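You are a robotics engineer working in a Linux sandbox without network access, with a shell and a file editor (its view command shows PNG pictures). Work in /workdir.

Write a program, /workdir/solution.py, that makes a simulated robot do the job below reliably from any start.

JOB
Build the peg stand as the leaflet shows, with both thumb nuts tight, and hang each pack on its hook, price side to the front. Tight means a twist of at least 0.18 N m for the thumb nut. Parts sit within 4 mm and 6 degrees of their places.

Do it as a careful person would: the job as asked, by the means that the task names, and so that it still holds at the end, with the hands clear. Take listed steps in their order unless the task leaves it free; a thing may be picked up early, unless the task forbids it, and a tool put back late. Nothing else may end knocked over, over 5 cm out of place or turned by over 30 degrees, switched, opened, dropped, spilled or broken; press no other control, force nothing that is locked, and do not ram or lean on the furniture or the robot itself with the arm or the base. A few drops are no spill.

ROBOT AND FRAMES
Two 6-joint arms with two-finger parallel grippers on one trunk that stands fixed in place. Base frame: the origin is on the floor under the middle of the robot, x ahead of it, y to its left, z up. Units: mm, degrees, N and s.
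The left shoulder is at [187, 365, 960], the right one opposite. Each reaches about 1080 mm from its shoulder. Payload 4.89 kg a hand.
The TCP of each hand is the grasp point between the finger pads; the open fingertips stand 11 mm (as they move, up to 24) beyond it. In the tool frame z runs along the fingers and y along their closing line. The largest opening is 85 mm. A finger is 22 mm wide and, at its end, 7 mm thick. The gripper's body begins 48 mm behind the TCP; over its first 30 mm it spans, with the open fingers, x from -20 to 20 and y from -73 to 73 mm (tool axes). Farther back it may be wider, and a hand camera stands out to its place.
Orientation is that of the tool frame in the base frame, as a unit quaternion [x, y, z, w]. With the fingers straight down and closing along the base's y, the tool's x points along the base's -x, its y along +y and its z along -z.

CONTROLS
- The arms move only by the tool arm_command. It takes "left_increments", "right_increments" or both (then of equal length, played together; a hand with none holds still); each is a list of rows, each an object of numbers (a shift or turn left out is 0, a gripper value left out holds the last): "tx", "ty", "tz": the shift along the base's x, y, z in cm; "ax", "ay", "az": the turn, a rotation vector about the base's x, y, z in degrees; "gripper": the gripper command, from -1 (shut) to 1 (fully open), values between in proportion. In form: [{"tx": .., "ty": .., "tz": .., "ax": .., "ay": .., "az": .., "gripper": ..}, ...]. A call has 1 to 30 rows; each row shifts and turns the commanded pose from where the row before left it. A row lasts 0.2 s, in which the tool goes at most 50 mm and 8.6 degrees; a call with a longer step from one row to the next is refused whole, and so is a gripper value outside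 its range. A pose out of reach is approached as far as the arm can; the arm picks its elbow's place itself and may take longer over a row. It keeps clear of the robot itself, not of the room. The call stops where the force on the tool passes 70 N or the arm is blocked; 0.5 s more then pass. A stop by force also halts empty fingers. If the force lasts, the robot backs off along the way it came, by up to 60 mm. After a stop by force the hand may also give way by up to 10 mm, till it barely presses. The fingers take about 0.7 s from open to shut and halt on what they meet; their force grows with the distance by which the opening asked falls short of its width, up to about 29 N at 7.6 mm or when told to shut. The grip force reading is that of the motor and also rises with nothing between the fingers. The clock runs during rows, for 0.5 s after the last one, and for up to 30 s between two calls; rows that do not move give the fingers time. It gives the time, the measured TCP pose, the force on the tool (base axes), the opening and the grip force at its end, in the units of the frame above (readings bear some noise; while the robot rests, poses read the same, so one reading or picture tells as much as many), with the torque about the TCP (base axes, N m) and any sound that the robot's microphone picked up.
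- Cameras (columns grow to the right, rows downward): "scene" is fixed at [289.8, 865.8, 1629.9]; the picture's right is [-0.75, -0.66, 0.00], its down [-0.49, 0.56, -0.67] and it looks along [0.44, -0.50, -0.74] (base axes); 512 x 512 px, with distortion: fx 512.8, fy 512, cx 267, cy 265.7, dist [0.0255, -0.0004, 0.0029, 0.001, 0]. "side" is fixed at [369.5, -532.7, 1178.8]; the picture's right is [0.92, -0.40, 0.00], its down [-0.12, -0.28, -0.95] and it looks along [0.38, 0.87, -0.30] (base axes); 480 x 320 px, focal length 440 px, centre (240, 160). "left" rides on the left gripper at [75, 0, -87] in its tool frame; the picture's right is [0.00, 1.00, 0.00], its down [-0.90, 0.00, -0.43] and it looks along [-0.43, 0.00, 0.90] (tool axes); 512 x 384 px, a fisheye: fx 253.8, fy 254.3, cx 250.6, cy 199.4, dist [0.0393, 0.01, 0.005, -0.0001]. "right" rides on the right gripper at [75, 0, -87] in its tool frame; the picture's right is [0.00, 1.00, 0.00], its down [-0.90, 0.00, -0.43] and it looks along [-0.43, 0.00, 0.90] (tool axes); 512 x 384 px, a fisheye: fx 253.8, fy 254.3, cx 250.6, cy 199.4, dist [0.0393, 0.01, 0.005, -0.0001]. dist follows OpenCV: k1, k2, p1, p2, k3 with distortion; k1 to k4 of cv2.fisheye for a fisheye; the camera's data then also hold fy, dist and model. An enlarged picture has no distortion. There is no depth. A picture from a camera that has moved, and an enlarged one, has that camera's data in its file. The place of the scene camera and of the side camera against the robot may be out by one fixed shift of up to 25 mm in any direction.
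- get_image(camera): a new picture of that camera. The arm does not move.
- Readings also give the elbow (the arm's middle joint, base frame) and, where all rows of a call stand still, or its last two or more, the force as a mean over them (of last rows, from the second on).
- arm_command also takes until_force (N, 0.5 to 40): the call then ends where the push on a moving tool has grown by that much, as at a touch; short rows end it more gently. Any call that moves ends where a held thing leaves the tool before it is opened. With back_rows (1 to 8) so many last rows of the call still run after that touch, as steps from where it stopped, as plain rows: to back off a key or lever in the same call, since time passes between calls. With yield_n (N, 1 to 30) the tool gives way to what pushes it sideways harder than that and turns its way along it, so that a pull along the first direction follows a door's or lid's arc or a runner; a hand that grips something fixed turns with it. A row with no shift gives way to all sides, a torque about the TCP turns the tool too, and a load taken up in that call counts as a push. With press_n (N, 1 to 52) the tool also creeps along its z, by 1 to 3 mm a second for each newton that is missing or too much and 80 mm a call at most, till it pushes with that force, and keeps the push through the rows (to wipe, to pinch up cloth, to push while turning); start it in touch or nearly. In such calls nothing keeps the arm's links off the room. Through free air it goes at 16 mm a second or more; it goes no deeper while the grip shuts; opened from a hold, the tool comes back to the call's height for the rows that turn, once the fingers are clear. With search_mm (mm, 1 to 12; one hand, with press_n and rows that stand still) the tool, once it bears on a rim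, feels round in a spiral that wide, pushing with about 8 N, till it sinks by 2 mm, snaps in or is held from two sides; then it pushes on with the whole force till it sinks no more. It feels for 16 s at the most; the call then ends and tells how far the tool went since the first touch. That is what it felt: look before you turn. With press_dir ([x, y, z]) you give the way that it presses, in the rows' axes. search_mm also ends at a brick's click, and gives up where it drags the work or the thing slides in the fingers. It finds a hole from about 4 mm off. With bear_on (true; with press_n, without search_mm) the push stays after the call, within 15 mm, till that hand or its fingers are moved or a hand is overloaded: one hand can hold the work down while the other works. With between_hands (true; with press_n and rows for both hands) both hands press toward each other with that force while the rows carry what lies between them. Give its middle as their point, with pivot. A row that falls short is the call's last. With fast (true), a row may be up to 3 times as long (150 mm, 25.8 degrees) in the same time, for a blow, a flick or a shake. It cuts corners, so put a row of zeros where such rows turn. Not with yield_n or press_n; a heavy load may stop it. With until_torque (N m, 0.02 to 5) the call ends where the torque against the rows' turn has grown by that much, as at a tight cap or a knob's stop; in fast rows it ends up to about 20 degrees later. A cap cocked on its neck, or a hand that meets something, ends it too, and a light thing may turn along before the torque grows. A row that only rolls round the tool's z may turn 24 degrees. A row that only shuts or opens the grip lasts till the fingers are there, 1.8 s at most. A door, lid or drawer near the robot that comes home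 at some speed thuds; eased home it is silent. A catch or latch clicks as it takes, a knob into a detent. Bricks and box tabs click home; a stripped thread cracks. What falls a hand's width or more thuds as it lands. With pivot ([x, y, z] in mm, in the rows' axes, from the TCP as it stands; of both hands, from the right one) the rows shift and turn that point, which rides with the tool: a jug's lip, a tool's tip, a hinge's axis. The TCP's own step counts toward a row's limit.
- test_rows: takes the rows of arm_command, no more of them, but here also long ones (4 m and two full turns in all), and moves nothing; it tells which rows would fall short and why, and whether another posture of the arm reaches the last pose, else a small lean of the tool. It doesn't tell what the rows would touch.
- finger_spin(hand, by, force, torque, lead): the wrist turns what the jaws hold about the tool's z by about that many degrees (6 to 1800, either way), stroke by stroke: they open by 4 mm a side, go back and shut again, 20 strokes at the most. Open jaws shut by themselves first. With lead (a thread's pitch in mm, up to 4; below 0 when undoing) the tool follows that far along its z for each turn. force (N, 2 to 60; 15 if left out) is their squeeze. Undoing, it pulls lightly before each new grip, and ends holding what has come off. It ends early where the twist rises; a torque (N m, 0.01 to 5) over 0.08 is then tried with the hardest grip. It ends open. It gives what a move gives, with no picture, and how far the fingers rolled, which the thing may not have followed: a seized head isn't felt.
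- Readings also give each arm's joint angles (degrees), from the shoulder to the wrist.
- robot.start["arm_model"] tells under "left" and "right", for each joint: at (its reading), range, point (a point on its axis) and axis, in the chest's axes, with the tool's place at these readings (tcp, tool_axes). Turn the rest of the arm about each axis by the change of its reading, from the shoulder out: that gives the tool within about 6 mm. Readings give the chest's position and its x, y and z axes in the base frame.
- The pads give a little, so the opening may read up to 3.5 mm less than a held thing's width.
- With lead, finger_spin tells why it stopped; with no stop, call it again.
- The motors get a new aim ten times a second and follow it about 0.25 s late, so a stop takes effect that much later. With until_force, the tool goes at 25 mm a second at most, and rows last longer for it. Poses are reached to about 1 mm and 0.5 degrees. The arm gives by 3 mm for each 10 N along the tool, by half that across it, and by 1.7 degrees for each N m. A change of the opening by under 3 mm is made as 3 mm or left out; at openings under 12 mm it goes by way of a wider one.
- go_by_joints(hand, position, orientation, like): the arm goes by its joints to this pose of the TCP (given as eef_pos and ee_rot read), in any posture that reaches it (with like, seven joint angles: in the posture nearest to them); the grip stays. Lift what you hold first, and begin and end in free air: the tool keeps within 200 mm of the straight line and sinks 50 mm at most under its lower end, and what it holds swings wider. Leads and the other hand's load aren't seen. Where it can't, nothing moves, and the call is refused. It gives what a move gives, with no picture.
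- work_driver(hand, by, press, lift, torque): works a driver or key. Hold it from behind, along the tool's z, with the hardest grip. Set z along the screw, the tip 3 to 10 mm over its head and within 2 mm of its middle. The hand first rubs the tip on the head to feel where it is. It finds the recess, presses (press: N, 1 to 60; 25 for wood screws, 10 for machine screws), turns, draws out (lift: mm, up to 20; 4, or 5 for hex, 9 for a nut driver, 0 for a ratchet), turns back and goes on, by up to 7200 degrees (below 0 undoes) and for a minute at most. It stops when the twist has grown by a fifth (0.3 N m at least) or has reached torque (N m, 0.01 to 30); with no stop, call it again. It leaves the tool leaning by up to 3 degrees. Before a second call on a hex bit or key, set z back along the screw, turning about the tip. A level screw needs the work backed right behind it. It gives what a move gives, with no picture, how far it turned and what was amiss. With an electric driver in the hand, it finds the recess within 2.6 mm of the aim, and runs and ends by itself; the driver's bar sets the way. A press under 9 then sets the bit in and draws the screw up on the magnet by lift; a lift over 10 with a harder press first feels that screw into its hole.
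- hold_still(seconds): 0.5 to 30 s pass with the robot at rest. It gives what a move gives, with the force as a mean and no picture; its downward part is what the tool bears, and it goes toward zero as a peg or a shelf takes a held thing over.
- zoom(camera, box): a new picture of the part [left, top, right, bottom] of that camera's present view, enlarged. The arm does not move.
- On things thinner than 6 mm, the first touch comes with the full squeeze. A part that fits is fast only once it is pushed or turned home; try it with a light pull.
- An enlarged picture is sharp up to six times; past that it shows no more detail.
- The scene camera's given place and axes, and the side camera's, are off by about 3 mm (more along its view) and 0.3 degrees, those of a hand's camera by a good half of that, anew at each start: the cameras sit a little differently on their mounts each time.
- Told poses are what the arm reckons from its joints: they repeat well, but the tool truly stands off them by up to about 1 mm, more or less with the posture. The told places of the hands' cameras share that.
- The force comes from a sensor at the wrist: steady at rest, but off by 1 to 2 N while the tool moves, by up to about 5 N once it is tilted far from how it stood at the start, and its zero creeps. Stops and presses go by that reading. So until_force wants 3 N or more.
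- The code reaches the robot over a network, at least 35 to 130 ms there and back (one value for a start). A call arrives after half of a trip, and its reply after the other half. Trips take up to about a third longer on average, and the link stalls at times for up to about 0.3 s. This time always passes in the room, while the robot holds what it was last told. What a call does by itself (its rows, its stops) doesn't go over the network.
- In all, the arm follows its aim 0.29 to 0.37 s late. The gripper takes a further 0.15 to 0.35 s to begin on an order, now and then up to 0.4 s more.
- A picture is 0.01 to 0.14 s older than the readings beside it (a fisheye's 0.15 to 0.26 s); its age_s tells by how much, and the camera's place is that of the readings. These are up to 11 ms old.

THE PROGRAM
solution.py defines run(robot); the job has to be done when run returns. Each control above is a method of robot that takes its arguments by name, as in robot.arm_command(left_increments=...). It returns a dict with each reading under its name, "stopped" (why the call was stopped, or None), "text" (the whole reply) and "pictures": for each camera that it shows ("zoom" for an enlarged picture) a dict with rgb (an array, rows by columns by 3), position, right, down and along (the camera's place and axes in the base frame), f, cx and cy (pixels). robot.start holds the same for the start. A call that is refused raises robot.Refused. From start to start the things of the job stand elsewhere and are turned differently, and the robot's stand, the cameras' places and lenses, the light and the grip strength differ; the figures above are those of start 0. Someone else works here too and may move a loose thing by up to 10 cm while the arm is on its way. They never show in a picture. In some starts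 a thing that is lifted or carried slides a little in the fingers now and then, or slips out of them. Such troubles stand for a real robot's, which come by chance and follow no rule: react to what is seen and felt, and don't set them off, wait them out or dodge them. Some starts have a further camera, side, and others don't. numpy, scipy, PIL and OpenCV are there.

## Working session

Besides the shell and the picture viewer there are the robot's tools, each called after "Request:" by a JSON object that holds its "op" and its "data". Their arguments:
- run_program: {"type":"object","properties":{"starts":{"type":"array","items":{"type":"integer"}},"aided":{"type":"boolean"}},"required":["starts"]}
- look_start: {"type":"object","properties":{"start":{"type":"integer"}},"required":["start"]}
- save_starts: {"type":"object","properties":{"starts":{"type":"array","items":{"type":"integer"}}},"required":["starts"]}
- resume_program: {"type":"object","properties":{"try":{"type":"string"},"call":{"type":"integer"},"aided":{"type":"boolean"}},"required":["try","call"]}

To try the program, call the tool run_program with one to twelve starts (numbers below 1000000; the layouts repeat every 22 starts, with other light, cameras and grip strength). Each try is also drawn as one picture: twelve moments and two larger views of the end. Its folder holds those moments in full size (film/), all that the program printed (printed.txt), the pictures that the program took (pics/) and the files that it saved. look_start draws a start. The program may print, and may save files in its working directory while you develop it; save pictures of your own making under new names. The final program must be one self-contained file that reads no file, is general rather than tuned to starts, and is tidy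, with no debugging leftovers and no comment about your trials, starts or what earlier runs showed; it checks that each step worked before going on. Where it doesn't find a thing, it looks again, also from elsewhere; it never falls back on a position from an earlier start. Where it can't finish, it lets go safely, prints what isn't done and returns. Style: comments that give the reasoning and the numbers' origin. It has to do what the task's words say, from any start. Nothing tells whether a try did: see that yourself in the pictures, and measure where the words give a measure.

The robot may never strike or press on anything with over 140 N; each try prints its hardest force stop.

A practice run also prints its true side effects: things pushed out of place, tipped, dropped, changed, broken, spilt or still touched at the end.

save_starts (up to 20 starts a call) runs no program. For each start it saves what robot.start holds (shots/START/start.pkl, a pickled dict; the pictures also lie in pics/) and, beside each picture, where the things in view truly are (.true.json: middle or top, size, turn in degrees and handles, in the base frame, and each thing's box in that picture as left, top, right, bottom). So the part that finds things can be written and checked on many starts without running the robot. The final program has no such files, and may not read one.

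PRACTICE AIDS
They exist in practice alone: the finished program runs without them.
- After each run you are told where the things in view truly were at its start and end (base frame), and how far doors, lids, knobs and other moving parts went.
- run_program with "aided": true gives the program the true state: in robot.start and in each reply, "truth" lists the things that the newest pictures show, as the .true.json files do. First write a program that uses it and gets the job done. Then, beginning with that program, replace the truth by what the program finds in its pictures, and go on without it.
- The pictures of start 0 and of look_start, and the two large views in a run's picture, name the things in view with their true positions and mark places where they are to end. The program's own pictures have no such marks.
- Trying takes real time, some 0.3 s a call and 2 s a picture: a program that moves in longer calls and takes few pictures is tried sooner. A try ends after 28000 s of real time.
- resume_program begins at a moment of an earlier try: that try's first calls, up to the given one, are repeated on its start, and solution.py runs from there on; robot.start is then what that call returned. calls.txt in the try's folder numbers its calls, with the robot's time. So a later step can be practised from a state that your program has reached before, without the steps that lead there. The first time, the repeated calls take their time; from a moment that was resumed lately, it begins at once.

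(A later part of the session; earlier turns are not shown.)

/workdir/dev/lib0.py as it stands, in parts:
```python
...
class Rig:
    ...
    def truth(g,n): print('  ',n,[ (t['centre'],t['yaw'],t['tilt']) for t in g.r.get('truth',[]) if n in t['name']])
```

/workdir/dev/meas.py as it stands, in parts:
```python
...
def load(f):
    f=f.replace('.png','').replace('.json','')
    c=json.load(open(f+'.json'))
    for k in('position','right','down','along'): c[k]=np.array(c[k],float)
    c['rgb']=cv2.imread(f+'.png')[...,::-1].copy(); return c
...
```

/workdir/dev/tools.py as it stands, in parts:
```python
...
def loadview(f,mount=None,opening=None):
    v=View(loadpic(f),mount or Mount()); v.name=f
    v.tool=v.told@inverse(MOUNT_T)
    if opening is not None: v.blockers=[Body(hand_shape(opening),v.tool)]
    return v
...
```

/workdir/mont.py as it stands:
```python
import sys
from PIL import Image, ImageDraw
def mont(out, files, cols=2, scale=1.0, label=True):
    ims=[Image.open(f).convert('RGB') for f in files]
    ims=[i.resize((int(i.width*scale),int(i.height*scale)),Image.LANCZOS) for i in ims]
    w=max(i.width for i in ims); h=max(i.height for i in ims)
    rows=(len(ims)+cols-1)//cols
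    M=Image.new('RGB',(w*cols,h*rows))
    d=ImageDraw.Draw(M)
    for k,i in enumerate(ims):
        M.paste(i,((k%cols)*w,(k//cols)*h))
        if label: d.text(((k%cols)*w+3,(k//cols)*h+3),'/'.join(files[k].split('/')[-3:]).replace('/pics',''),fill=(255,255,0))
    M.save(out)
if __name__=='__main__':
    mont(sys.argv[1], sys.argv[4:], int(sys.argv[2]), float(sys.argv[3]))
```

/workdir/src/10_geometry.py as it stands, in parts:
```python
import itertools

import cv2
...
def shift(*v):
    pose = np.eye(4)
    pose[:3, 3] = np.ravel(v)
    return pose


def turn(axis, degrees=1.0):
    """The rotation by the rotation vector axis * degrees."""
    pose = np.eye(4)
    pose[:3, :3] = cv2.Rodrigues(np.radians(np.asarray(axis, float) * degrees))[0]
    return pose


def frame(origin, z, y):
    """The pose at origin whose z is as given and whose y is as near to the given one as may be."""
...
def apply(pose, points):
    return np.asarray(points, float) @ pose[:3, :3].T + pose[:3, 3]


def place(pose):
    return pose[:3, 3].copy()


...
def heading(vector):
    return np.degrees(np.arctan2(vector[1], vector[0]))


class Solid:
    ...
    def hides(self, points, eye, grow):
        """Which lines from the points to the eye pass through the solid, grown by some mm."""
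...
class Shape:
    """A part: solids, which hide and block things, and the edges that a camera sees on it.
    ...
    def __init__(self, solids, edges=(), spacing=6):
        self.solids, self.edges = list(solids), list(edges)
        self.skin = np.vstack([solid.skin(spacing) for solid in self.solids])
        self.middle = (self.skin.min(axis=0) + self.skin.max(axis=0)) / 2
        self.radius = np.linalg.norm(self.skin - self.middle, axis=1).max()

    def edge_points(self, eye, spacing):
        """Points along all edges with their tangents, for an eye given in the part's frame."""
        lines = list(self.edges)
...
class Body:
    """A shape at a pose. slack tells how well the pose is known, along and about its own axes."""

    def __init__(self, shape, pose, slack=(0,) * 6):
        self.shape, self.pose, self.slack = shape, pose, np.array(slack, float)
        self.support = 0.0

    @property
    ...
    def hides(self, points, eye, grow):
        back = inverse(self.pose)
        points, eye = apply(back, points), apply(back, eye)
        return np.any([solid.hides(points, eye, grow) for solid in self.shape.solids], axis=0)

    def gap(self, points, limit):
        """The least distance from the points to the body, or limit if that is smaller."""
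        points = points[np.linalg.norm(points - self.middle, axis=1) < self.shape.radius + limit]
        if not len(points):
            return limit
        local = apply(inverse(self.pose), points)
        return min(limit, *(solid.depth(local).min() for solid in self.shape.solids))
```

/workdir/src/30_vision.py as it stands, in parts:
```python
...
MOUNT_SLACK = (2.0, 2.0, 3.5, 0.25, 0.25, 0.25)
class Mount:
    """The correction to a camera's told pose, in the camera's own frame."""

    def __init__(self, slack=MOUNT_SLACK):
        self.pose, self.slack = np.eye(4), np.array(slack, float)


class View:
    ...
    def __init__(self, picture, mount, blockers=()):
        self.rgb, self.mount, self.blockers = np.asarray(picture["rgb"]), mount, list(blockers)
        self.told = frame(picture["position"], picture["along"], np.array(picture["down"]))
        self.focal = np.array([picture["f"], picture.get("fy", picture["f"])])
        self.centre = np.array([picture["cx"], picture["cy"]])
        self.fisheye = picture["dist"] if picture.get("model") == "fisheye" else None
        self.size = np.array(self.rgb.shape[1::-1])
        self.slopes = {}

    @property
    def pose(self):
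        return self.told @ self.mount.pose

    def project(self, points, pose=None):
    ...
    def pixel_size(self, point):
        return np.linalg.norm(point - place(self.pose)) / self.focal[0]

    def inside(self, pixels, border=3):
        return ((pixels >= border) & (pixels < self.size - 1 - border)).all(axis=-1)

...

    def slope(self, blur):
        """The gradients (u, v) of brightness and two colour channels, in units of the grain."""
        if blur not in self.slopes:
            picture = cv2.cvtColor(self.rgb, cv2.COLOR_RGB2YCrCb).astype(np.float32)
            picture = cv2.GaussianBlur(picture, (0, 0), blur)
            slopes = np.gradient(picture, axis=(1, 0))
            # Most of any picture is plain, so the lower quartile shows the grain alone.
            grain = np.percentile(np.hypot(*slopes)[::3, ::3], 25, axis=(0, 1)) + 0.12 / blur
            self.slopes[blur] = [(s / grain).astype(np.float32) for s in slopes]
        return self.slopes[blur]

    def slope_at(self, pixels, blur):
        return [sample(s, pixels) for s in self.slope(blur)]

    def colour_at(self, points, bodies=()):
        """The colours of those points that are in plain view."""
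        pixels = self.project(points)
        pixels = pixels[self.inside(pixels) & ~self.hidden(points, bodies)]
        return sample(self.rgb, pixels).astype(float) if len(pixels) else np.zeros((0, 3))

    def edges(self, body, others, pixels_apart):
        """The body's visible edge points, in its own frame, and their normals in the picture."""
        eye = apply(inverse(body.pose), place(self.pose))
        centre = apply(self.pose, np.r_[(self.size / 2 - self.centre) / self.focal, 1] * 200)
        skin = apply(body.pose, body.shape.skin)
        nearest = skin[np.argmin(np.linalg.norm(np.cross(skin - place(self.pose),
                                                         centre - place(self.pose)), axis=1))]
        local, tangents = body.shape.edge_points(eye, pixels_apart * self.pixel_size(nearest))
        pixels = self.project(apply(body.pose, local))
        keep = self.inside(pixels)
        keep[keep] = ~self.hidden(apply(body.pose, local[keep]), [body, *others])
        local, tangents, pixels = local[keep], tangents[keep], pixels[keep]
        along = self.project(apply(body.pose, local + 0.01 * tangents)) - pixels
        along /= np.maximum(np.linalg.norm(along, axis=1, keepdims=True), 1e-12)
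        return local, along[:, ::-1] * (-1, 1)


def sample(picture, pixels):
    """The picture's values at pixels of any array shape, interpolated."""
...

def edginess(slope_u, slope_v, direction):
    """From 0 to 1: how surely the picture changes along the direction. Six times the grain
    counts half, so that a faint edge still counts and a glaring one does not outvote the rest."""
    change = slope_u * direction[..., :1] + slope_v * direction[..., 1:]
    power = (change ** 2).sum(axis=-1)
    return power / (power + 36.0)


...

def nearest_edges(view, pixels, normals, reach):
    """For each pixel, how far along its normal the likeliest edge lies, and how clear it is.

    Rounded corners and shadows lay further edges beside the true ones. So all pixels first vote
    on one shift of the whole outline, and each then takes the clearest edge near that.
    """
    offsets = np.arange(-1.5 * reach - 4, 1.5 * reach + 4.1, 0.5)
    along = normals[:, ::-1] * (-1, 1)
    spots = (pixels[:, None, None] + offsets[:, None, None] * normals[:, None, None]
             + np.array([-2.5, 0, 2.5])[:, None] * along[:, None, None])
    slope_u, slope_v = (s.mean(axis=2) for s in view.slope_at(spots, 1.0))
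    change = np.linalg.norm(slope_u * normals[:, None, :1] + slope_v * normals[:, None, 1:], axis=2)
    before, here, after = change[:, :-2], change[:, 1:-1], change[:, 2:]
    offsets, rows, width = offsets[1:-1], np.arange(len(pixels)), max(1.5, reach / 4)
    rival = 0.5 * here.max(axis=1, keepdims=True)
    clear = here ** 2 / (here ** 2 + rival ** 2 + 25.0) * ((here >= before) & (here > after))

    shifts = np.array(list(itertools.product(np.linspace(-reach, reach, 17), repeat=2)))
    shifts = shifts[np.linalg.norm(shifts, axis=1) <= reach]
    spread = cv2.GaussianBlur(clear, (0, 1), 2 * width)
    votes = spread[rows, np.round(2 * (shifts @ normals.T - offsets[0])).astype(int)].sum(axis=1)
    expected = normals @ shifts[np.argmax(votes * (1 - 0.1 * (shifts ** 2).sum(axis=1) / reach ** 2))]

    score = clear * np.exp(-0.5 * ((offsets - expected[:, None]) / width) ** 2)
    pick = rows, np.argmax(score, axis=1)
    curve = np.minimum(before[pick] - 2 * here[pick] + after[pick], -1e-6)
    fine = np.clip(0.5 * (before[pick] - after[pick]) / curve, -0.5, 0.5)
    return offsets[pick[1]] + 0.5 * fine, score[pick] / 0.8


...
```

Request:
{"op": "run_program", "data": {"starts": [1,2,3,5,6,7,9,10], "aided": true}}

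```text
start 1: the program ran to its end; ended at 22 s after 18 calls; force stops 0; side effects: none; picture: runs/011_start1/film.png
truly, at the start (base frame, mm): stand post middle [710.0, 700.0, 854.0], turned -90.0 degrees; stand post middle [710.0, 610.0, 854.0], turned -90.0 degrees; notched rail middle [697.0, 372.0, 761.0], turned 81.0 degrees; display hook middle [861.0, 745.0, 781.0], turned -90.0 degrees; tea infuser pack middle [858.0, 68.0, 805.0], turned -90.0 degrees; display hook middle [861.0, 670.0, 781.0], turned -90.0 degrees; bottle stopper pack middle [899.0, -22.0, 760.0], turned -90.0 degrees; display hook middle [861.0, 595.0, 781.0], turned -90.0 degrees; oil pourer pack middle [897.0, 162.0, 763.0], turned 91.0 degrees; thumb nut middle [707.0, 150.0, 758.0], turned 17.0 degrees; thumb nut middle [715.0, 45.0, 758.0], turned -90.0 degrees; tea towel middle [773.0, -147.0, 780.0], its own corners [[745.0, -114.0, 745.0], [868.0, -192.0, 745.0], [837.0, -108.0, 745.0], [672.0, -121.0, 745.0]], 17% lying open; blue towel tub middle [790.0, -165.0, 767.0], turned -90.0 degrees; brown work board middle [795.0, 370.0, 764.0], turned -90.0 degrees; stand foot middle [823.0, 370.0, 769.0], turned -90.0 degrees
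truly, at the end (base frame, mm): stand post middle [710.0, 700.0, 854.0], turned -90.0 degrees; stand post middle [710.0, 610.0, 854.0], turned -90.0 degrees; notched rail middle [697.0, 372.0, 761.0], turned 81.0 degrees; display hook middle [861.0, 745.0, 781.0], turned -90.0 degrees; tea infuser pack middle [858.0, 68.0, 805.0], turned -90.0 degrees; display hook middle [861.0, 670.0, 781.0], turned -90.0 degrees; bottle stopper pack middle [899.0, -22.0, 760.0], turned -90.0 degrees; display hook middle [861.0, 595.0, 781.0], turned -90.0 degrees; oil pourer pack middle [897.0, 162.0, 763.0], turned 91.0 degrees; thumb nut middle [707.0, 150.0, 758.0], turned 17.0 degrees; thumb nut middle [715.0, 45.0, 758.0], turned -90.0 degrees; stand foot middle [823.0, 370.0, 769.0], turned -90.0 degrees; brown work board middle [795.0, 370.0, 764.0], turned -90.0 degrees; peg stand leaflet middle [1108.0, 427.0, 873.0], turned -101.0 degrees
[861.4 369.6 749.3] 0.8211981709265537
([1108.0, 427.0, 873.0], -101.0)

start 2: the program ran to its end; ended at 24 s after 18 calls; force stops 0; side effects: none; picture: runs/011_start2/film.png
truly, at the start (base frame, mm): stand post middle [710.0, 700.0, 854.0], turned -90.0 degrees; stand post middle [710.0, 610.0, 854.0], turned -90.0 degrees; notched rail middle [731.0, 362.0, 761.0], turned 92.0 degrees; display hook middle [861.0, 745.0, 781.0], turned -90.0 degrees; tea infuser pack middle [855.0, 68.0, 805.0], turned -90.0 degrees; display hook middle [861.0, 670.0, 781.0], turned -90.0 degrees; bottle stopper pack middle [855.0, -19.0, 805.0], turned -90.0 degrees; display hook middle [861.0, 595.0, 781.0], turned -90.0 degrees; oil pourer pack middle [855.0, 155.0, 805.0], turned -90.0 degrees; thumb nut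 middle [715.0, 130.0, 758.0], turned -90.0 degrees; thumb nut middle [710.0, 64.0, 758.0], turned 40.0 degrees; tea towel middle [773.0, -147.0, 780.0], its own corners [[745.0, -114.0, 745.0], [868.0, -192.0, 745.0], [837.0, -108.0, 745.0], [672.0, -121.0, 745.0]], 17% lying open; blue towel tub middle [790.0, -165.0, 767.0], turned -90.0 degrees
truly, at the end (base frame, mm): stand post middle [710.0, 700.0, 854.0], turned -90.0 degrees; stand post middle [710.0, 610.0, 854.0], turned -90.0 degrees; notched rail middle [731.0, 362.0, 761.0], turned 92.0 degrees; display hook middle [861.0, 745.0, 781.0], turned -90.0 degrees; tea infuser pack middle [855.0, 68.0, 805.0], turned -90.0 degrees; display hook middle [861.0, 670.0, 781.0], turned -90.0 degrees; bottle stopper pack middle [855.0, -19.0, 805.0], turned -90.0 degrees; display hook middle [861.0, 595.0, 781.0], turned -90.0 degrees; oil pourer pack middle [855.0, 155.0, 805.0], turned -90.0 degrees; thumb nut middle [715.0, 130.0, 758.0], turned -90.0 degrees; thumb nut middle [710.0, 64.0, 758.0], turned 40.0 degrees; stand foot middle [823.0, 370.0, 769.0], turned -90.0 degrees; brown work board middle [795.0, 370.0, 764.0], turned -90.0 degrees; peg stand leaflet middle [1078.0, 421.0, 873.0], turned -89.0 degrees
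[858.9 369.3 746.7] 0.8692443192491874
([1078.0, 421.0, 873.0], -89.0)

start 3: the program ran to its end; ended at 23 s after 18 calls; force stops 0; side effects: none; picture: runs/011_start3/film.png
truly, at the start (base frame, mm): stand post middle [710.0, 700.0, 854.0], turned -90.0 degrees; stand post middle [710.0, 610.0, 854.0], turned -90.0 degrees; notched rail middle [671.0, 371.0, 761.0], turned -116.0 degrees; display hook middle [861.0, 745.0, 781.0], turned -90.0 degrees; tea infuser pack middle [855.0, 68.0, 805.0], turned -90.0 degrees; display hook middle [861.0, 670.0, 781.0], turned -90.0 degrees; bottle stopper pack middle [855.0, -19.0, 805.0], turned -90.0 degrees; display hook middle [861.0, 595.0, 781.0], turned -90.0 degrees; oil pourer pack middle [855.0, 155.0, 805.0], turned -90.0 degrees; thumb nut middle [715.0, 130.0, 758.0], turned -90.0 degrees; thumb nut middle [715.0, 45.0, 758.0], turned -90.0 degrees; tea towel middle [773.0, -147.0, 780.0], its own corners [[745.0, -114.0, 745.0], [868.0, -192.0, 745.0], [837.0, -108.0, 745.0], [672.0, -121.0, 745.0]], 17% lying open; brown work board middle [795.0, 370.0, 764.0], turned -90.0 degrees; stand foot middle [823.0, 370.0, 769.0], turned -90.0 degrees; blue towel tub middle [790.0, -165.0, 767.0], turned -90.0 degrees
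truly, at the end (base frame, mm): stand post middle [710.0, 700.0, 854.0], turned -90.0 degrees; stand post middle [710.0, 610.0, 854.0], turned -90.0 degrees; notched rail middle [671.0, 371.0, 761.0], turned -116.0 degrees; display hook middle [861.0, 745.0, 781.0], turned -90.0 degrees; tea infuser pack middle [855.0, 68.0, 805.0], turned -90.0 degrees; display hook middle [861.0, 670.0, 781.0], turned -90.0 degrees; bottle stopper pack middle [855.0, -19.0, 805.0], turned -90.0 degrees; display hook middle [861.0, 595.0, 781.0], turned -90.0 degrees; oil pourer pack middle [855.0, 155.0, 805.0], turned -90.0 degrees; thumb nut middle [715.0, 130.0, 758.0], turned -90.0 degrees; thumb nut middle [715.0, 45.0, 758.0], turned -90.0 degrees; stand foot middle [823.0, 370.0, 769.0], turned -90.0 degrees; brown work board middle [795.0, 370.0, 764.0], turned -90.0 degrees; peg stand leaflet middle [1101.0, 403.0, 873.0], turned -97.0 degrees
[858.9 370.2 749.3] 0.8656439229831059
([1101.0, 403.0, 873.0], -97.0)

start 5: the program ran to its end; ended at 24 s after 18 calls; force stops 0; side effects: none; picture: runs/011_start5/film.png
truly, at the start (base frame, mm): stand post middle [710.0, 700.0, 854.0], turned -90.0 degrees; stand post middle [710.0, 610.0, 854.0], turned -90.0 degrees; notched rail middle [685.0, 370.0, 761.0], turned -90.0 degrees; display hook middle [861.0, 745.0, 781.0], turned -90.0 degrees; tea infuser pack middle [855.0, 68.0, 805.0], turned -90.0 degrees; display hook middle [861.0, 670.0, 781.0], turned -90.0 degrees; bottle stopper pack middle [855.0, -19.0, 805.0], turned -90.0 degrees; display hook middle [861.0, 595.0, 781.0], turned -90.0 degrees; oil pourer pack middle [855.0, 155.0, 805.0], turned -90.0 degrees; thumb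 nut middle [715.0, 130.0, 758.0], turned -90.0 degrees; thumb nut middle [724.0, 32.0, 758.0], turned 164.0 degrees; tea towel middle [773.0, -147.0, 780.0], its own corners [[745.0, -114.0, 745.0], [868.0, -192.0, 745.0], [837.0, -108.0, 745.0], [672.0, -121.0, 745.0]], 17% lying open; blue towel tub middle [790.0, -165.0, 767.0], turned -90.0 degrees
truly, at the end (base frame, mm): stand post middle [710.0, 700.0, 854.0], turned -90.0 degrees; stand post middle [710.0, 610.0, 854.0], turned -90.0 degrees; notched rail middle [685.0, 370.0, 761.0], turned -90.0 degrees; display hook middle [861.0, 745.0, 781.0], turned -90.0 degrees; tea infuser pack middle [855.0, 68.0, 805.0], turned -90.0 degrees; display hook middle [861.0, 670.0, 781.0], turned -90.0 degrees; bottle stopper pack middle [855.0, -19.0, 805.0], turned -90.0 degrees; display hook middle [861.0, 595.0, 781.0], turned -90.0 degrees; oil pourer pack middle [855.0, 155.0, 805.0], turned -90.0 degrees; thumb nut middle [715.0, 130.0, 758.0], turned -90.0 degrees; thumb nut middle [724.0, 32.0, 758.0], turned 164.0 degrees; stand foot middle [823.0, 370.0, 769.0], turned -90.0 degrees; brown work board middle [795.0, 370.0, 764.0], turned -90.0 degrees; peg stand leaflet middle [1115.0, 298.0, 873.0], turned -83.0 degrees
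[858.7 367.  748.5] 0.8577184240747229
([1115.0, 298.0, 873.0], -83.0)

start 6: the program ran to its end; ended at 23 s after 18 calls; force stops 0; side effects: none; picture: runs/011_start6/film.png
truly, at the start (base frame, mm): stand post middle [710.0, 700.0, 854.0], turned -90.0 degrees; stand post middle [710.0, 610.0, 854.0], turned -90.0 degrees; notched rail middle [665.0, 365.0, 761.0], turned -97.0 degrees; display hook middle [861.0, 745.0, 781.0], turned -90.0 degrees; tea infuser pack middle [935.0, 71.0, 760.0], turned -91.0 degrees; display hook middle [861.0, 670.0, 781.0], turned -90.0 degrees; bottle stopper pack middle [852.0, -19.0, 805.0], turned -90.0 degrees; display hook middle [861.0, 595.0, 781.0], turned -90.0 degrees; oil pourer pack middle [858.0, 155.0, 805.0], turned -90.0 degrees; thumb nut middle [699.0, 124.0, 758.0], turned 48.0 degrees; thumb nut middle [707.0, 31.0, 758.0], turned 174.0 degrees; tea towel middle [773.0, -147.0, 780.0], its own corners [[745.0, -114.0, 745.0], [868.0, -192.0, 745.0], [837.0, -108.0, 745.0], [672.0, -121.0, 745.0]], 17% lying open; brown work board middle [795.0, 370.0, 764.0], turned -90.0 degrees; stand foot middle [823.0, 370.0, 769.0], turned -90.0 degrees; blue towel tub middle [790.0, -165.0, 767.0], turned -90.0 degrees
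truly, at the end (base frame, mm): stand post middle [710.0, 700.0, 854.0], turned -90.0 degrees; stand post middle [710.0, 610.0, 854.0], turned -90.0 degrees; notched rail middle [665.0, 365.0, 761.0], turned -97.0 degrees; display hook middle [861.0, 745.0, 781.0], turned -90.0 degrees; tea infuser pack middle [935.0, 71.0, 760.0], turned -91.0 degrees; display hook middle [861.0, 670.0, 781.0], turned -90.0 degrees; bottle stopper pack middle [852.0, -19.0, 805.0], turned -90.0 degrees; display hook middle [861.0, 595.0, 781.0], turned -90.0 degrees; oil pourer pack middle [858.0, 155.0, 805.0], turned -90.0 degrees; thumb nut middle [699.0, 124.0, 758.0], turned 48.0 degrees; thumb nut middle [707.0, 31.0, 758.0], turned 174.0 degrees; stand foot middle [823.0, 370.0, 769.0], turned -90.0 degrees; brown work board middle [795.0, 370.0, 764.0], turned -90.0 degrees; peg stand leaflet middle [1118.0, 405.0, 873.0], turned -80.0 degrees
[860.2 366.2 746.7] 0.8522571086102978
([1118.0, 405.0, 873.0], -80.0)

start 7: the program ran to its end; ended at 24 s after 18 calls; force stops 0; side effects: none; picture: runs/011_start7/film.png
truly, at the start (base frame, mm): stand post middle [710.0, 700.0, 854.0], turned -90.0 degrees; stand post middle [710.0, 610.0, 854.0], turned -90.0 degrees; notched rail middle [726.0, 434.0, 761.0], turned 90.0 degrees; display hook middle [861.0, 745.0, 781.0], turned -90.0 degrees; tea infuser pack middle [855.0, 68.0, 805.0], turned -90.0 degrees; display hook middle [861.0, 670.0, 781.0], turned -90.0 degrees; bottle stopper pack middle [855.0, -19.0, 805.0], turned -90.0 degrees; display hook middle [861.0, 595.0, 781.0], turned -90.0 degrees; oil pourer pack middle [855.0, 155.0, 805.0], turned -90.0 degrees; thumb nut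 middle [715.0, 130.0, 758.0], turned -90.0 degrees; thumb nut middle [715.0, 45.0, 758.0], turned -90.0 degrees; tea towel middle [773.0, -147.0, 780.0], its own corners [[745.0, -114.0, 745.0], [868.0, -192.0, 745.0], [837.0, -108.0, 745.0], [672.0, -121.0, 745.0]], 17% lying open; blue towel tub middle [790.0, -165.0, 767.0], turned -90.0 degrees
truly, at the end (base frame, mm): stand post middle [710.0, 700.0, 854.0], turned -90.0 degrees; stand post middle [710.0, 610.0, 854.0], turned -90.0 degrees; notched rail middle [726.0, 434.0, 761.0], turned 90.0 degrees; display hook middle [861.0, 745.0, 781.0], turned -90.0 degrees; tea infuser pack middle [855.0, 68.0, 805.0], turned -90.0 degrees; display hook middle [861.0, 670.0, 781.0], turned -90.0 degrees; bottle stopper pack middle [855.0, -19.0, 805.0], turned -90.0 degrees; display hook middle [861.0, 595.0, 781.0], turned -90.0 degrees; oil pourer pack middle [855.0, 155.0, 805.0], turned -90.0 degrees; thumb nut middle [715.0, 130.0, 758.0], turned -90.0 degrees; thumb nut middle [715.0, 45.0, 758.0], turned -90.0 degrees; stand foot middle [823.0, 370.0, 769.0], turned -90.0 degrees; brown work board middle [795.0, 370.0, 764.0], turned -90.0 degrees; peg stand leaflet middle [1101.0, 254.0, 873.0], turned -95.0 degrees
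[860.3 369.  750.3] 0.880257500386676
([1101.0, 254.0, 873.0], -95.0)

start 9: the program ran to its end; ended at 25 s after 18 calls; force stops 0; side effects: none; picture: runs/011_start9/film.png
truly, at the start (base frame, mm): stand post middle [710.0, 700.0, 854.0], turned -90.0 degrees; stand post middle [710.0, 610.0, 854.0], turned -90.0 degrees; notched rail middle [647.0, 400.0, 761.0], turned 85.0 degrees; display hook middle [861.0, 745.0, 781.0], turned -90.0 degrees; tea infuser pack middle [855.0, 68.0, 805.0], turned -90.0 degrees; display hook middle [861.0, 670.0, 781.0], turned -90.0 degrees; bottle stopper pack middle [855.0, -19.0, 805.0], turned -90.0 degrees; display hook middle [861.0, 595.0, 781.0], turned -90.0 degrees; oil pourer pack middle [855.0, 155.0, 805.0], turned -90.0 degrees; thumb nut middle [703.0, 120.0, 758.0], turned -170.0 degrees; thumb nut middle [715.0, 45.0, 758.0], turned -90.0 degrees; tea towel middle [773.0, -147.0, 780.0], its own corners [[745.0, -114.0, 745.0], [868.0, -192.0, 745.0], [837.0, -108.0, 745.0], [672.0, -121.0, 745.0]], 17% lying open; blue towel tub middle [790.0, -165.0, 767.0], turned -90.0 degrees
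truly, at the end (base frame, mm): stand post middle [710.0, 700.0, 854.0], turned -90.0 degrees; stand post middle [710.0, 610.0, 854.0], turned -90.0 degrees; notched rail middle [647.0, 400.0, 761.0], turned 85.0 degrees; display hook middle [861.0, 745.0, 781.0], turned -90.0 degrees; tea infuser pack middle [855.0, 68.0, 805.0], turned -90.0 degrees; display hook middle [861.0, 670.0, 781.0], turned -90.0 degrees; bottle stopper pack middle [855.0, -19.0, 805.0], turned -90.0 degrees; display hook middle [861.0, 595.0, 781.0], turned -90.0 degrees; oil pourer pack middle [855.0, 155.0, 805.0], turned -90.0 degrees; thumb nut middle [703.0, 120.0, 758.0], turned -170.0 degrees; thumb nut middle [715.0, 45.0, 758.0], turned -90.0 degrees; stand foot middle [823.0, 370.0, 769.0], turned -90.0 degrees; brown work board middle [795.0, 370.0, 764.0], turned -90.0 degrees; peg stand leaflet middle [1100.0, 354.0, 873.0], turned -90.0 degrees
[859.5 369.6 746.7] 0.8695491740798298
([1100.0, 354.0, 873.0], -90.0)

start 10: the program ran to its end; ended at 26 s after 18 calls; force stops 0; side effects: none; picture: runs/011_start10/film.png
truly, at the start (base frame, mm): stand post middle [710.0, 700.0, 854.0], turned -90.0 degrees; stand post middle [710.0, 610.0, 854.0], turned -90.0 degrees; notched rail middle [656.0, 519.0, 761.0], turned -99.0 degrees; display hook middle [861.0, 745.0, 781.0], turned -90.0 degrees; tea infuser pack middle [855.0, 68.0, 805.0], turned -90.0 degrees; display hook middle [861.0, 670.0, 781.0], turned -90.0 degrees; bottle stopper pack middle [855.0, -19.0, 805.0], turned -90.0 degrees; display hook middle [861.0, 595.0, 781.0], turned -90.0 degrees; oil pourer pack middle [855.0, 155.0, 805.0], turned -90.0 degrees; thumb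 nut middle [715.0, 130.0, 758.0], turned -90.0 degrees; thumb nut middle [696.0, 40.0, 758.0], turned -115.0 degrees; tea towel middle [773.0, -147.0, 780.0], its own corners [[745.0, -114.0, 745.0], [868.0, -192.0, 745.0], [837.0, -108.0, 745.0], [672.0, -121.0, 745.0]], 17% lying open; blue towel tub middle [790.0, -165.0, 767.0], turned -90.0 degrees
truly, at the end (base frame, mm): stand post middle [710.0, 700.0, 854.0], turned -90.0 degrees; stand post middle [710.0, 610.0, 854.0], turned -90.0 degrees; notched rail middle [656.0, 519.0, 761.0], turned -99.0 degrees; display hook middle [861.0, 745.0, 781.0], turned -90.0 degrees; tea infuser pack middle [855.0, 68.0, 805.0], turned -90.0 degrees; display hook middle [861.0, 670.0, 781.0], turned -90.0 degrees; bottle stopper pack middle [855.0, -19.0, 805.0], turned -90.0 degrees; display hook middle [861.0, 595.0, 781.0], turned -90.0 degrees; oil pourer pack middle [855.0, 155.0, 805.0], turned -90.0 degrees; thumb nut middle [715.0, 130.0, 758.0], turned -90.0 degrees; thumb nut middle [696.0, 40.0, 758.0], turned -115.0 degrees; stand foot middle [823.0, 370.0, 769.0], turned -90.0 degrees; brown work board middle [795.0, 370.0, 764.0], turned -90.0 degrees; peg stand leaflet middle [1103.0, 295.0, 873.0], turned -84.0 degrees
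[860.4 368.1 746.9] 0.8615898452115024
([1103.0, 295.0, 873.0], -84.0)
```

```bash
cd /workdir && ls runs/011_start1 runs/011_start1/pics | tr '\n' ' '; python3 mont.py v/a.png 4 0.8 $(ls runs/011_start1/pics/*zoom.png) $(ls runs/011_start7/pics/*zoom.png | tail -2) $(ls runs/011_start10/pics/*zoom.png | tail -2)
```

```text
runs/011_start1: calls.txt film film.png pics printed.txt solution.py truth.json  runs/011_start1/pics: 000_left.json 000_left.png 000_right.json 000_right.png 000_scene.json 000_scene.png 000_side.json 000_side.png 004_left.json 004_left.png 006_zoom.json 006_zoom.png 008_zoom.json 008_zoom.png 011_zoom.json 011_zoom.png 013_zoom.json 013_zoom.png 016_zoom.json 016_zoom.png 018_zoom.json 018_zoom.png 020_zoom.json 020_zoom.png 021_zoom.json 021_zoom.png 
```

View /workdir/v/a.png

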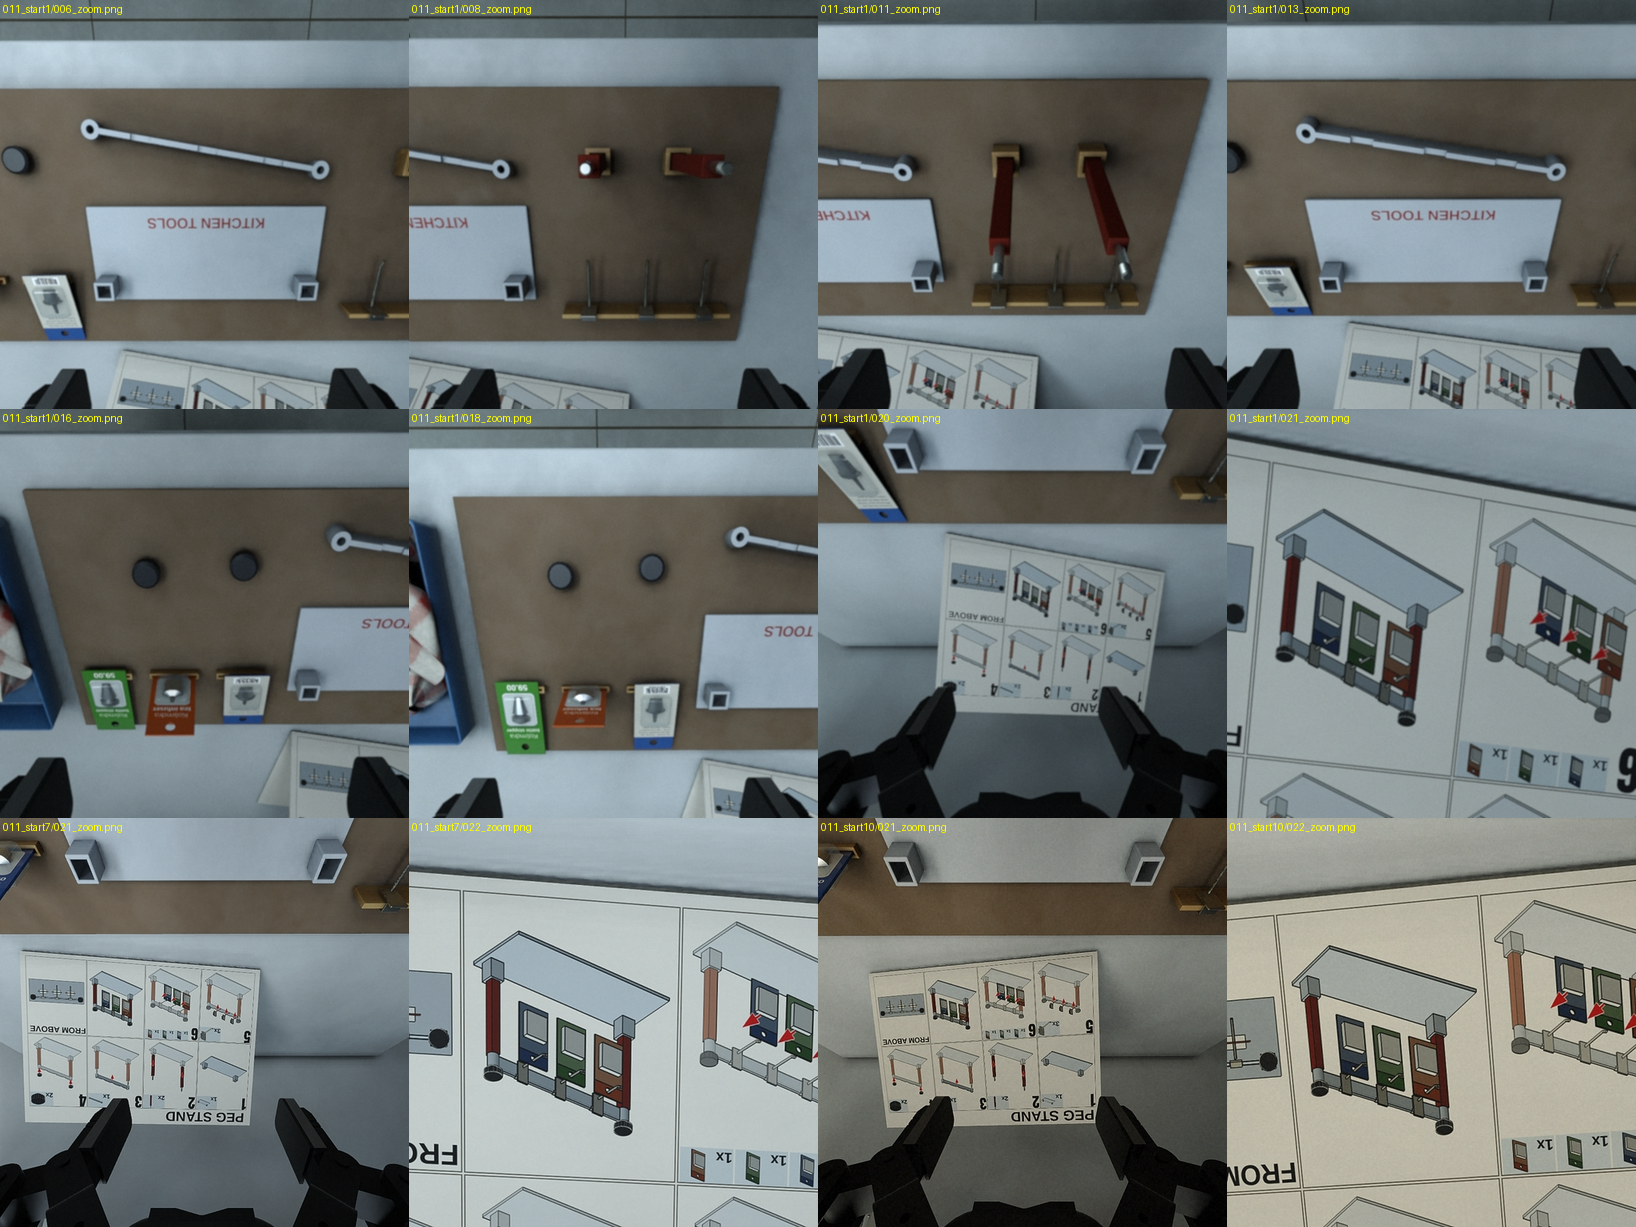

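```bash
cd /workdir && cat >> dev/tools.py <<'EOF'
def survey011(s):
    fs=sorted(glob.glob(f'/workdir/runs/011_start{s}/pics/*_zoom.png')); m=Mount()
    V=[loadview(f,m,85) for f in fs]
    T=json.load(open(f'/workdir/runs/011_start{s}/truth.json'))
    return m,V,T
EOF
cat > dev/t5.py <<'EOF'
exec(open('/workdir/dev/tools.py').read())
A=np.array
def tint(rgb,white):
    c=np.log((rgb+6)/(white/white.mean()*np.mean(rgb)+6))
    a=c[0]-(c[1]+c[2])/2; b=(c[1]-c[2])*0.866
    return f"{np.degrees(np.arctan2(b,a)):4.0f}/{np.hypot(a,b):.2f}/{np.mean(rgb):3.0f}"
for s in (1,2,3,5,6,7,9,10):
    m,V,T=survey011(s)
    def col(v,p,r=2):
        g=A(list(itertools.product((-r,0,r),(-r,0,r),(0,))))
        return np.median(v.colour_at(A(p)+g),axis=0)
    W=col(V[0],(830,370,755),20)
    nut=[t for t in T if 'nut' in t['name']][0]['centre']
    print(s,'W',W,'table',tint(col(V[0],(610,370,740)),W),'board',tint(col(V[0],(920,370,749)),W),'post',tint(col(V[2],(702,610,880)),W),'wood',tint(col(V[2],(892,635,778),1),W),
      'nut',tint(col(V[5],(nut[0],nut[1],767)),W),'boardR',tint(col(V[5],(790,80,749)),W),'packs',*[tint(col(V[4],(854,y+18,853),1),W) for y in (155,68,-19)],'tub',tint(col(V[4],(800,-97,795),1),W))
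EOF
python3 dev/t5.py; python3 - <<'EOF'
import cv2,numpy as np,glob
ims=[]
for s in (1,2,3,5,6,7,9,10):
    f=sorted(glob.glob(f'/workdir/runs/011_start{s}/pics/*_zoom.png'))
    a=cv2.imread(f[1])[280:430,160:440]; b=cv2.imread(f[4])[160:440,60:400]
    ims.append(np.vstack([cv2.resize(a,(408,218)),cv2.resize(b,(408,336))]))
cv2.imwrite('/workdir/v/a.png',np.vstack([np.hstack(ims[:4]),np.hstack(ims[4:])]))
EOF
```

```text
1 W [153. 172. 186.] table   53/0.02/183 board   34/0.36/ 81 post   11/1.21/ 18 wood   39/0.80/ 39 nut -136/0.05/ 72 boardR   34/0.37/ 84 packs -103/0.10/ 78   30/1.52/ 45  104/0.69/ 70 tub -131/0.28/ 24
2 W [139. 150. 156.] table   32/0.03/159 board   31/0.41/ 69 post   13/1.40/ 16 wood   38/0.83/ 40 nut   80/0.02/ 61 boardR   33/0.39/ 71 packs -148/0.85/ 37   27/1.45/ 46   98/0.74/ 36 tub    2/0.17/ 32
3 W [141. 148. 156.] table   38/0.02/157 board   30/0.36/ 70 post   10/1.34/ 17 wood   36/0.80/ 37 nut -125/0.05/ 58 boardR   33/0.35/ 75 packs -147/0.90/ 36   28/1.50/ 44  102/0.70/ 35 tub  -91/0.21/ 21
5 W [139. 148. 151.] table   43/0.04/163 board   35/0.41/ 68 post    8/1.28/ 14 wood   38/0.83/ 37 nut   13/0.01/ 57 boardR   32/0.39/ 59 packs -148/0.86/ 35   28/1.47/ 43  101/0.72/ 33 tub -154/0.61/ 41
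6 W [154. 169. 180.] table   35/0.03/186 board   33/0.37/ 81 post   13/1.38/ 18 wood   38/0.77/ 46 nut  147/0.01/ 82 boardR   34/0.35/ 78 packs -146/0.90/ 47   20/0.41/126  108/0.57/ 52 tub -152/0.57/ 43
7 W [141. 157. 167.] table   36/0.03/166 board   31/0.36/ 77 post   12/1.37/ 21 wood   38/0.85/ 44 nut -133/0.05/ 69 boardR   31/0.35/ 87 packs -148/0.89/ 50   29/1.44/ 60  102/0.70/ 48 tub -153/0.64/ 31
9 W [138. 153. 162.] table   41/0.02/154 board   33/0.37/ 71 post   12/1.30/ 14 wood   39/0.81/ 35 nut -157/0.02/ 69 boardR   33/0.38/ 68 packs -147/0.90/ 36   27/1.38/ 45  103/0.72/ 34 tub   20/0.19/ 30
10 W [140. 143. 138.] table   72/0.02/149 board   36/0.44/ 64 post   15/1.37/ 16 wood   37/0.85/ 35 nut  109/0.01/ 57 boardR   32/0.39/ 73 packs -150/0.88/ 34   29/1.53/ 47  102/0.75/ 33 tub -109/0.07/ 14
```

View /workdir/v/a.png

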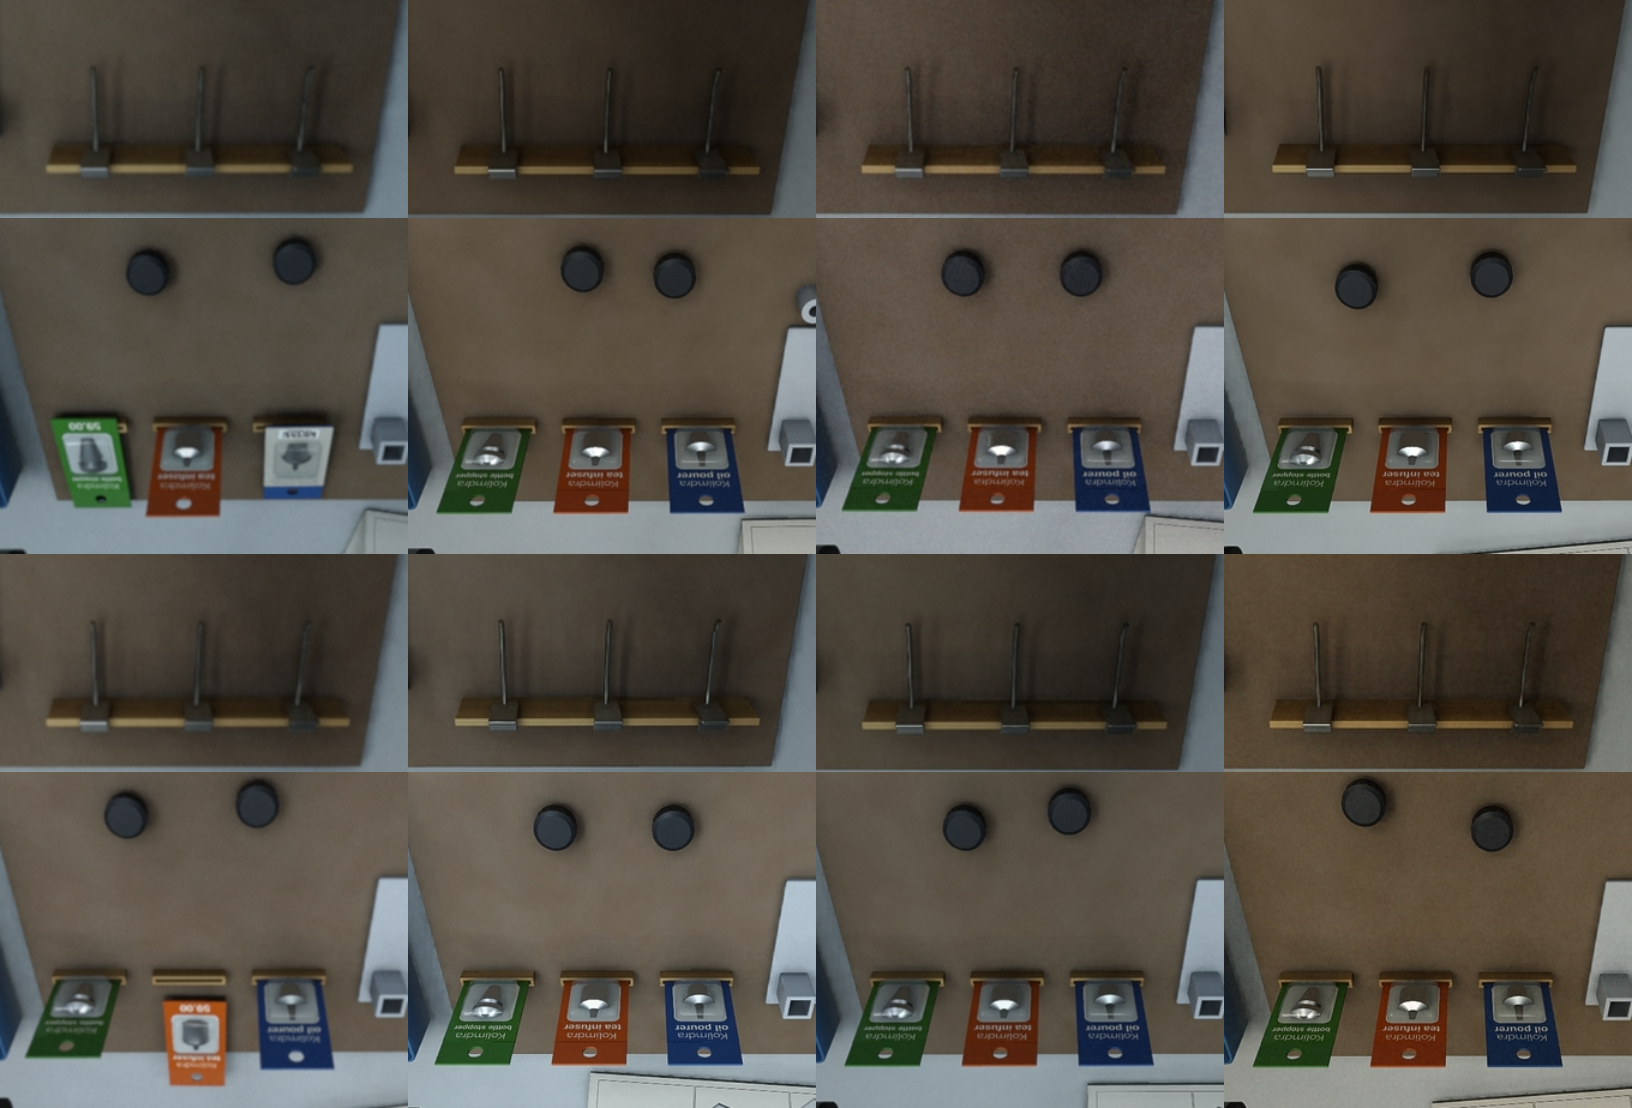

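```bash
cd /workdir && python3 - <<'EOF'
s=open('src/10_geometry.py').read()
s=s.replace('''        self.radius = np.linalg.norm(self.skin - self.middle, axis=1).max()
''','''        self.radius = np.linalg.norm(self.skin - self.middle, axis=1).max()
        self.centres = np.array([place(solid.pose) for solid in self.solids])
        self.radii = np.array([np.linalg.norm(solid.half) + 2 for solid in self.solids])
''')
s=s.replace('''        points, eye = apply(back, points), apply(back, eye)
        return np.any([solid.hides(points, eye, grow) for solid in self.shape.solids], axis=0)
''','''        points, eye = apply(back, points), apply(back, eye)
        rays = (points - eye) / np.linalg.norm(points - eye, axis=1, keepdims=True)
        centres = self.shape.centres - eye
        ahead = (rays @ centres.T).max(axis=0, initial=0)
        hidden = np.zeros(len(points), bool)
        for index in np.flatnonzero((centres ** 2).sum(axis=1) - ahead ** 2 < self.shape.radii ** 2):
            hidden |= self.shape.solids[index].hides(points, eye, grow)
        return hidden
''')
s=s.replace('''    def __init__(self, shape, pose, slack=(0,) * 6):
        self.shape, self.pose, self.slack = shape, pose, np.array(slack, float)
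        self.support = 0.0
''','''    def __init__(self, shape, pose, slack=(0,) * 6):
        self.shape, self.pose, self.slack = shape, pose, np.array(slack, float)
        self.support = 0.0
''')
open('src/10_geometry.py','w').write(s)

s=open('src/30_vision.py').read()
s=s.replace('''    """The correction to a camera's told pose, in the camera's own frame."""

    def __init__(self, slack=MOUNT_SLACK):
        self.pose, self.slack = np.eye(4), np.array(slack, float)
''','''    """What is learnt about a camera: the correction to its told pose, in its own frame, and the
    colour in which it shows grey."""

    def __init__(self):
        self.pose, self.slack, self.grey = np.eye(4), np.array(MOUNT_SLACK), np.ones(3)
''')
s=s.replace("        self.slopes = {}\n","")
a=s.index('    def slope(self, blur):'); b=s.index('    def edges(self')
s=s[:a]+'''    @functools.lru_cache(maxsize=24)
    def slope(self, blur):
        """The gradients (u, v) of brightness and two colour channels, in units of the grain."""
        picture = cv2.cvtColor(self.rgb, cv2.COLOR_RGB2YCrCb).astype(np.float32)
        slopes = np.gradient(cv2.GaussianBlur(picture, (0, 0), blur), axis=(1, 0))
        # Most of any picture is plain, so the lower quartile shows the grain alone.
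        grain = np.percentile(np.hypot(*slopes)[::3, ::3], 25, axis=(0, 1)) + 0.12 / blur
        return [(slope / grain).astype(np.float32) for slope in slopes]

    @functools.lru_cache(maxsize=12)
    def edginess(self, blur):
        """For 12 directions, from -1 to 1: how surely an edge runs across it at each pixel.

        Six times the grain counts half, so a faint edge counts and a glaring one does not outvote
        the rest. Print and clutter change both along and across, and so cancel.
        """
        u, v = self.slope(blur)
        uu, uv, vv = (u * u).sum(axis=2), (u * v).sum(axis=2), (v * v).sum(axis=2)
        angles = np.radians(np.arange(12) * 15, dtype=np.float32)[:, None, None]
        power = np.cos(angles) ** 2 * uu + np.sin(2 * angles) * uv + np.sin(angles) ** 2 * vv
        sure = power / (power + 36)
        sure = sure - np.roll(sure, 6, axis=0)
        sure[:, [0, -1]] = sure[:, :, [0, -1]] = 0
        return sure

    def tint(self):
        """Each pixel's hue (degrees) and colourfulness, which do not change with the light."""
        smooth = cv2.GaussianBlur(self.rgb, (0, 0), 1.0) / self.mount.grey
        red, green, blue = np.log(smooth + 6).transpose(2, 0, 1)
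        a, b = red - (green + blue) / 2, (green - blue) * 0.866
        return np.degrees(np.arctan2(b, a)), np.hypot(a, b)

    @functools.lru_cache(maxsize=24)
    def mask(self, colour):
        hue, strength = self.tint()
        middle, spread, least, most = colour
        return ((np.abs((hue - middle + 180) % 360 - 180) <= spread)
                & (least <= strength) & (strength < most))

    def pixels_of(self, points, bodies=()):
        """Which points are in plain view, and their rows and columns."""
        pixels = self.project(points)
        shown = self.inside(pixels) & ~self.hidden(points, bodies)
        return shown, tuple(np.round(pixels[shown]).astype(int).T[::-1])

'''+s[b:]
a=s.index('def edginess(slope_u'); b=s.index('def nearest_edges')
s=s[:a]+'''def match(views, body, moves, step, others=()):
    """For each of the moves, which lie step mm apart: how well the body's edges then meet the
    pictures', from about 0 to 1."""
    total, count = np.zeros(len(moves)), 5
    for view in views:
        blur = float(2 ** np.clip(np.round(np.log2(step / 2 / view.pixel_size(body.middle))), 0, 3))
        local, normals = view.edges(body, others, 3 + 2 * blur)
        thin = slice(None, None, len(local) // 150 + 1)
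        if len(local):
            pixels = view.project(apply(body.pose, local[thin]) + moves[:, None])
            u, v = np.moveaxis(np.clip(pixels + 0.5, 0, view.size - 1).astype(int), -1, 0)
            direction = np.round(heading(normals[thin].T) / 15).astype(int) % 12
            total += view.edginess(blur)[direction, v, u].sum(axis=1)
            count += len(direction)
    return total / count


def turned(body, axis, angle):
    pivot = body.middle
    return Body(body.shape, shift(pivot) @ turn(axis, angle) @ shift(-pivot) @ body.pose)


def search(views, body, reach, turns=(0,), axes=(X, Y), others=(), steps=10):
    """Try the body on a grid, reach mm to each side along two axes and turned about their
    normal, and move it to the best place. Of two places nearly as good, the nearer one wins."""
    grid = np.array(list(itertools.product(np.linspace(-1, 1, 2 * steps + 1), repeat=2)))
    moves, best = reach * grid @ np.array(axes), (-1.0, body.pose)
    for angle in turns:
        trial = turned(body, np.cross(*axes), angle)
        scores = match(views, trial, moves, reach / steps, others)
        scores -= 0.02 * (np.linalg.norm(grid, axis=1) + abs(angle) / max(1, *turns))
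        if scores.max() > best[0]:
            best = scores.max(), shift(moves[scores.argmax()]) @ trial.pose
    body.pose = best[1]


'''+s[b:]
s=s.replace("slope_u, slope_v = (s.mean(axis=2) for s in view.slope_at(spots, 1.0))","slope_u, slope_v = (sample(slope, spots).mean(axis=2) for slope in view.slope(1.0))")
open('src/30_vision.py','w').write(s)
s=open('src/10_geometry.py').read()
s=s.replace("import itertools\n","import functools\nimport itertools\n")
open('src/10_geometry.py','w').write(s)
EOF
cat >> src/50_finding.py <<'EOF'


# Colours as hue, spread of hue, and least and most colourfulness. Measured: the posts show 12
# degrees and 1.3, the packs 28 and 1.45, 102 and 0.7, -148 and 0.9; the wooden holders 38 and 0.8
# and the board 33 and 0.38.
RED, GREY = (9, 11, 0.75, 9), (0, 180, 0, 0.25)
PACK_COLOURS = {"orange": (27, 8, 1.0, 9), "green": (102, 30, 0.35, 9), "blue": (-148, 25, 0.45, 9)}


def grid(*axes):
    return np.array(list(itertools.product(*axes)), float)


class Kind:
    """What to look for: a shape, its colour, and the ways in which it may rest on the board.

    Each rest is a pose over the board's origin, a point of that colour which then shows from
    above, and the slack of the pose. paint and plain are points on the surface that have the
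    colour and that lack it. twins are turns that leave the outline nearly as it is.
    """

    def __init__(self, name, shape, colour, rests, symmetry, paint, plain=(), twins=()):
        self.name, self.shape, self.colour, self.rests = name, shape, colour, rests
        self.symmetry, self.twins = symmetry, [np.eye(4), *twins]
        self.spots = np.vstack([paint, np.reshape(plain, (-1, 3))])
        self.painted = np.arange(len(self.spots)) < len(paint)

    def likeness(self, views, pose, others=()):
        """The share of the visible spots that look as they should."""
        bodies, agree = [Body(Shape.flat(self.shape), pose), *others], [[False]]
        for view in views:
            shown, pixels = view.pixels_of(apply(pose, self.spots), bodies)
            agree.append(view.mask(self.colour)[pixels] == self.painted[shown])
        return np.concatenate(agree).mean()
EOF
echo
```

```text
(no output)
```

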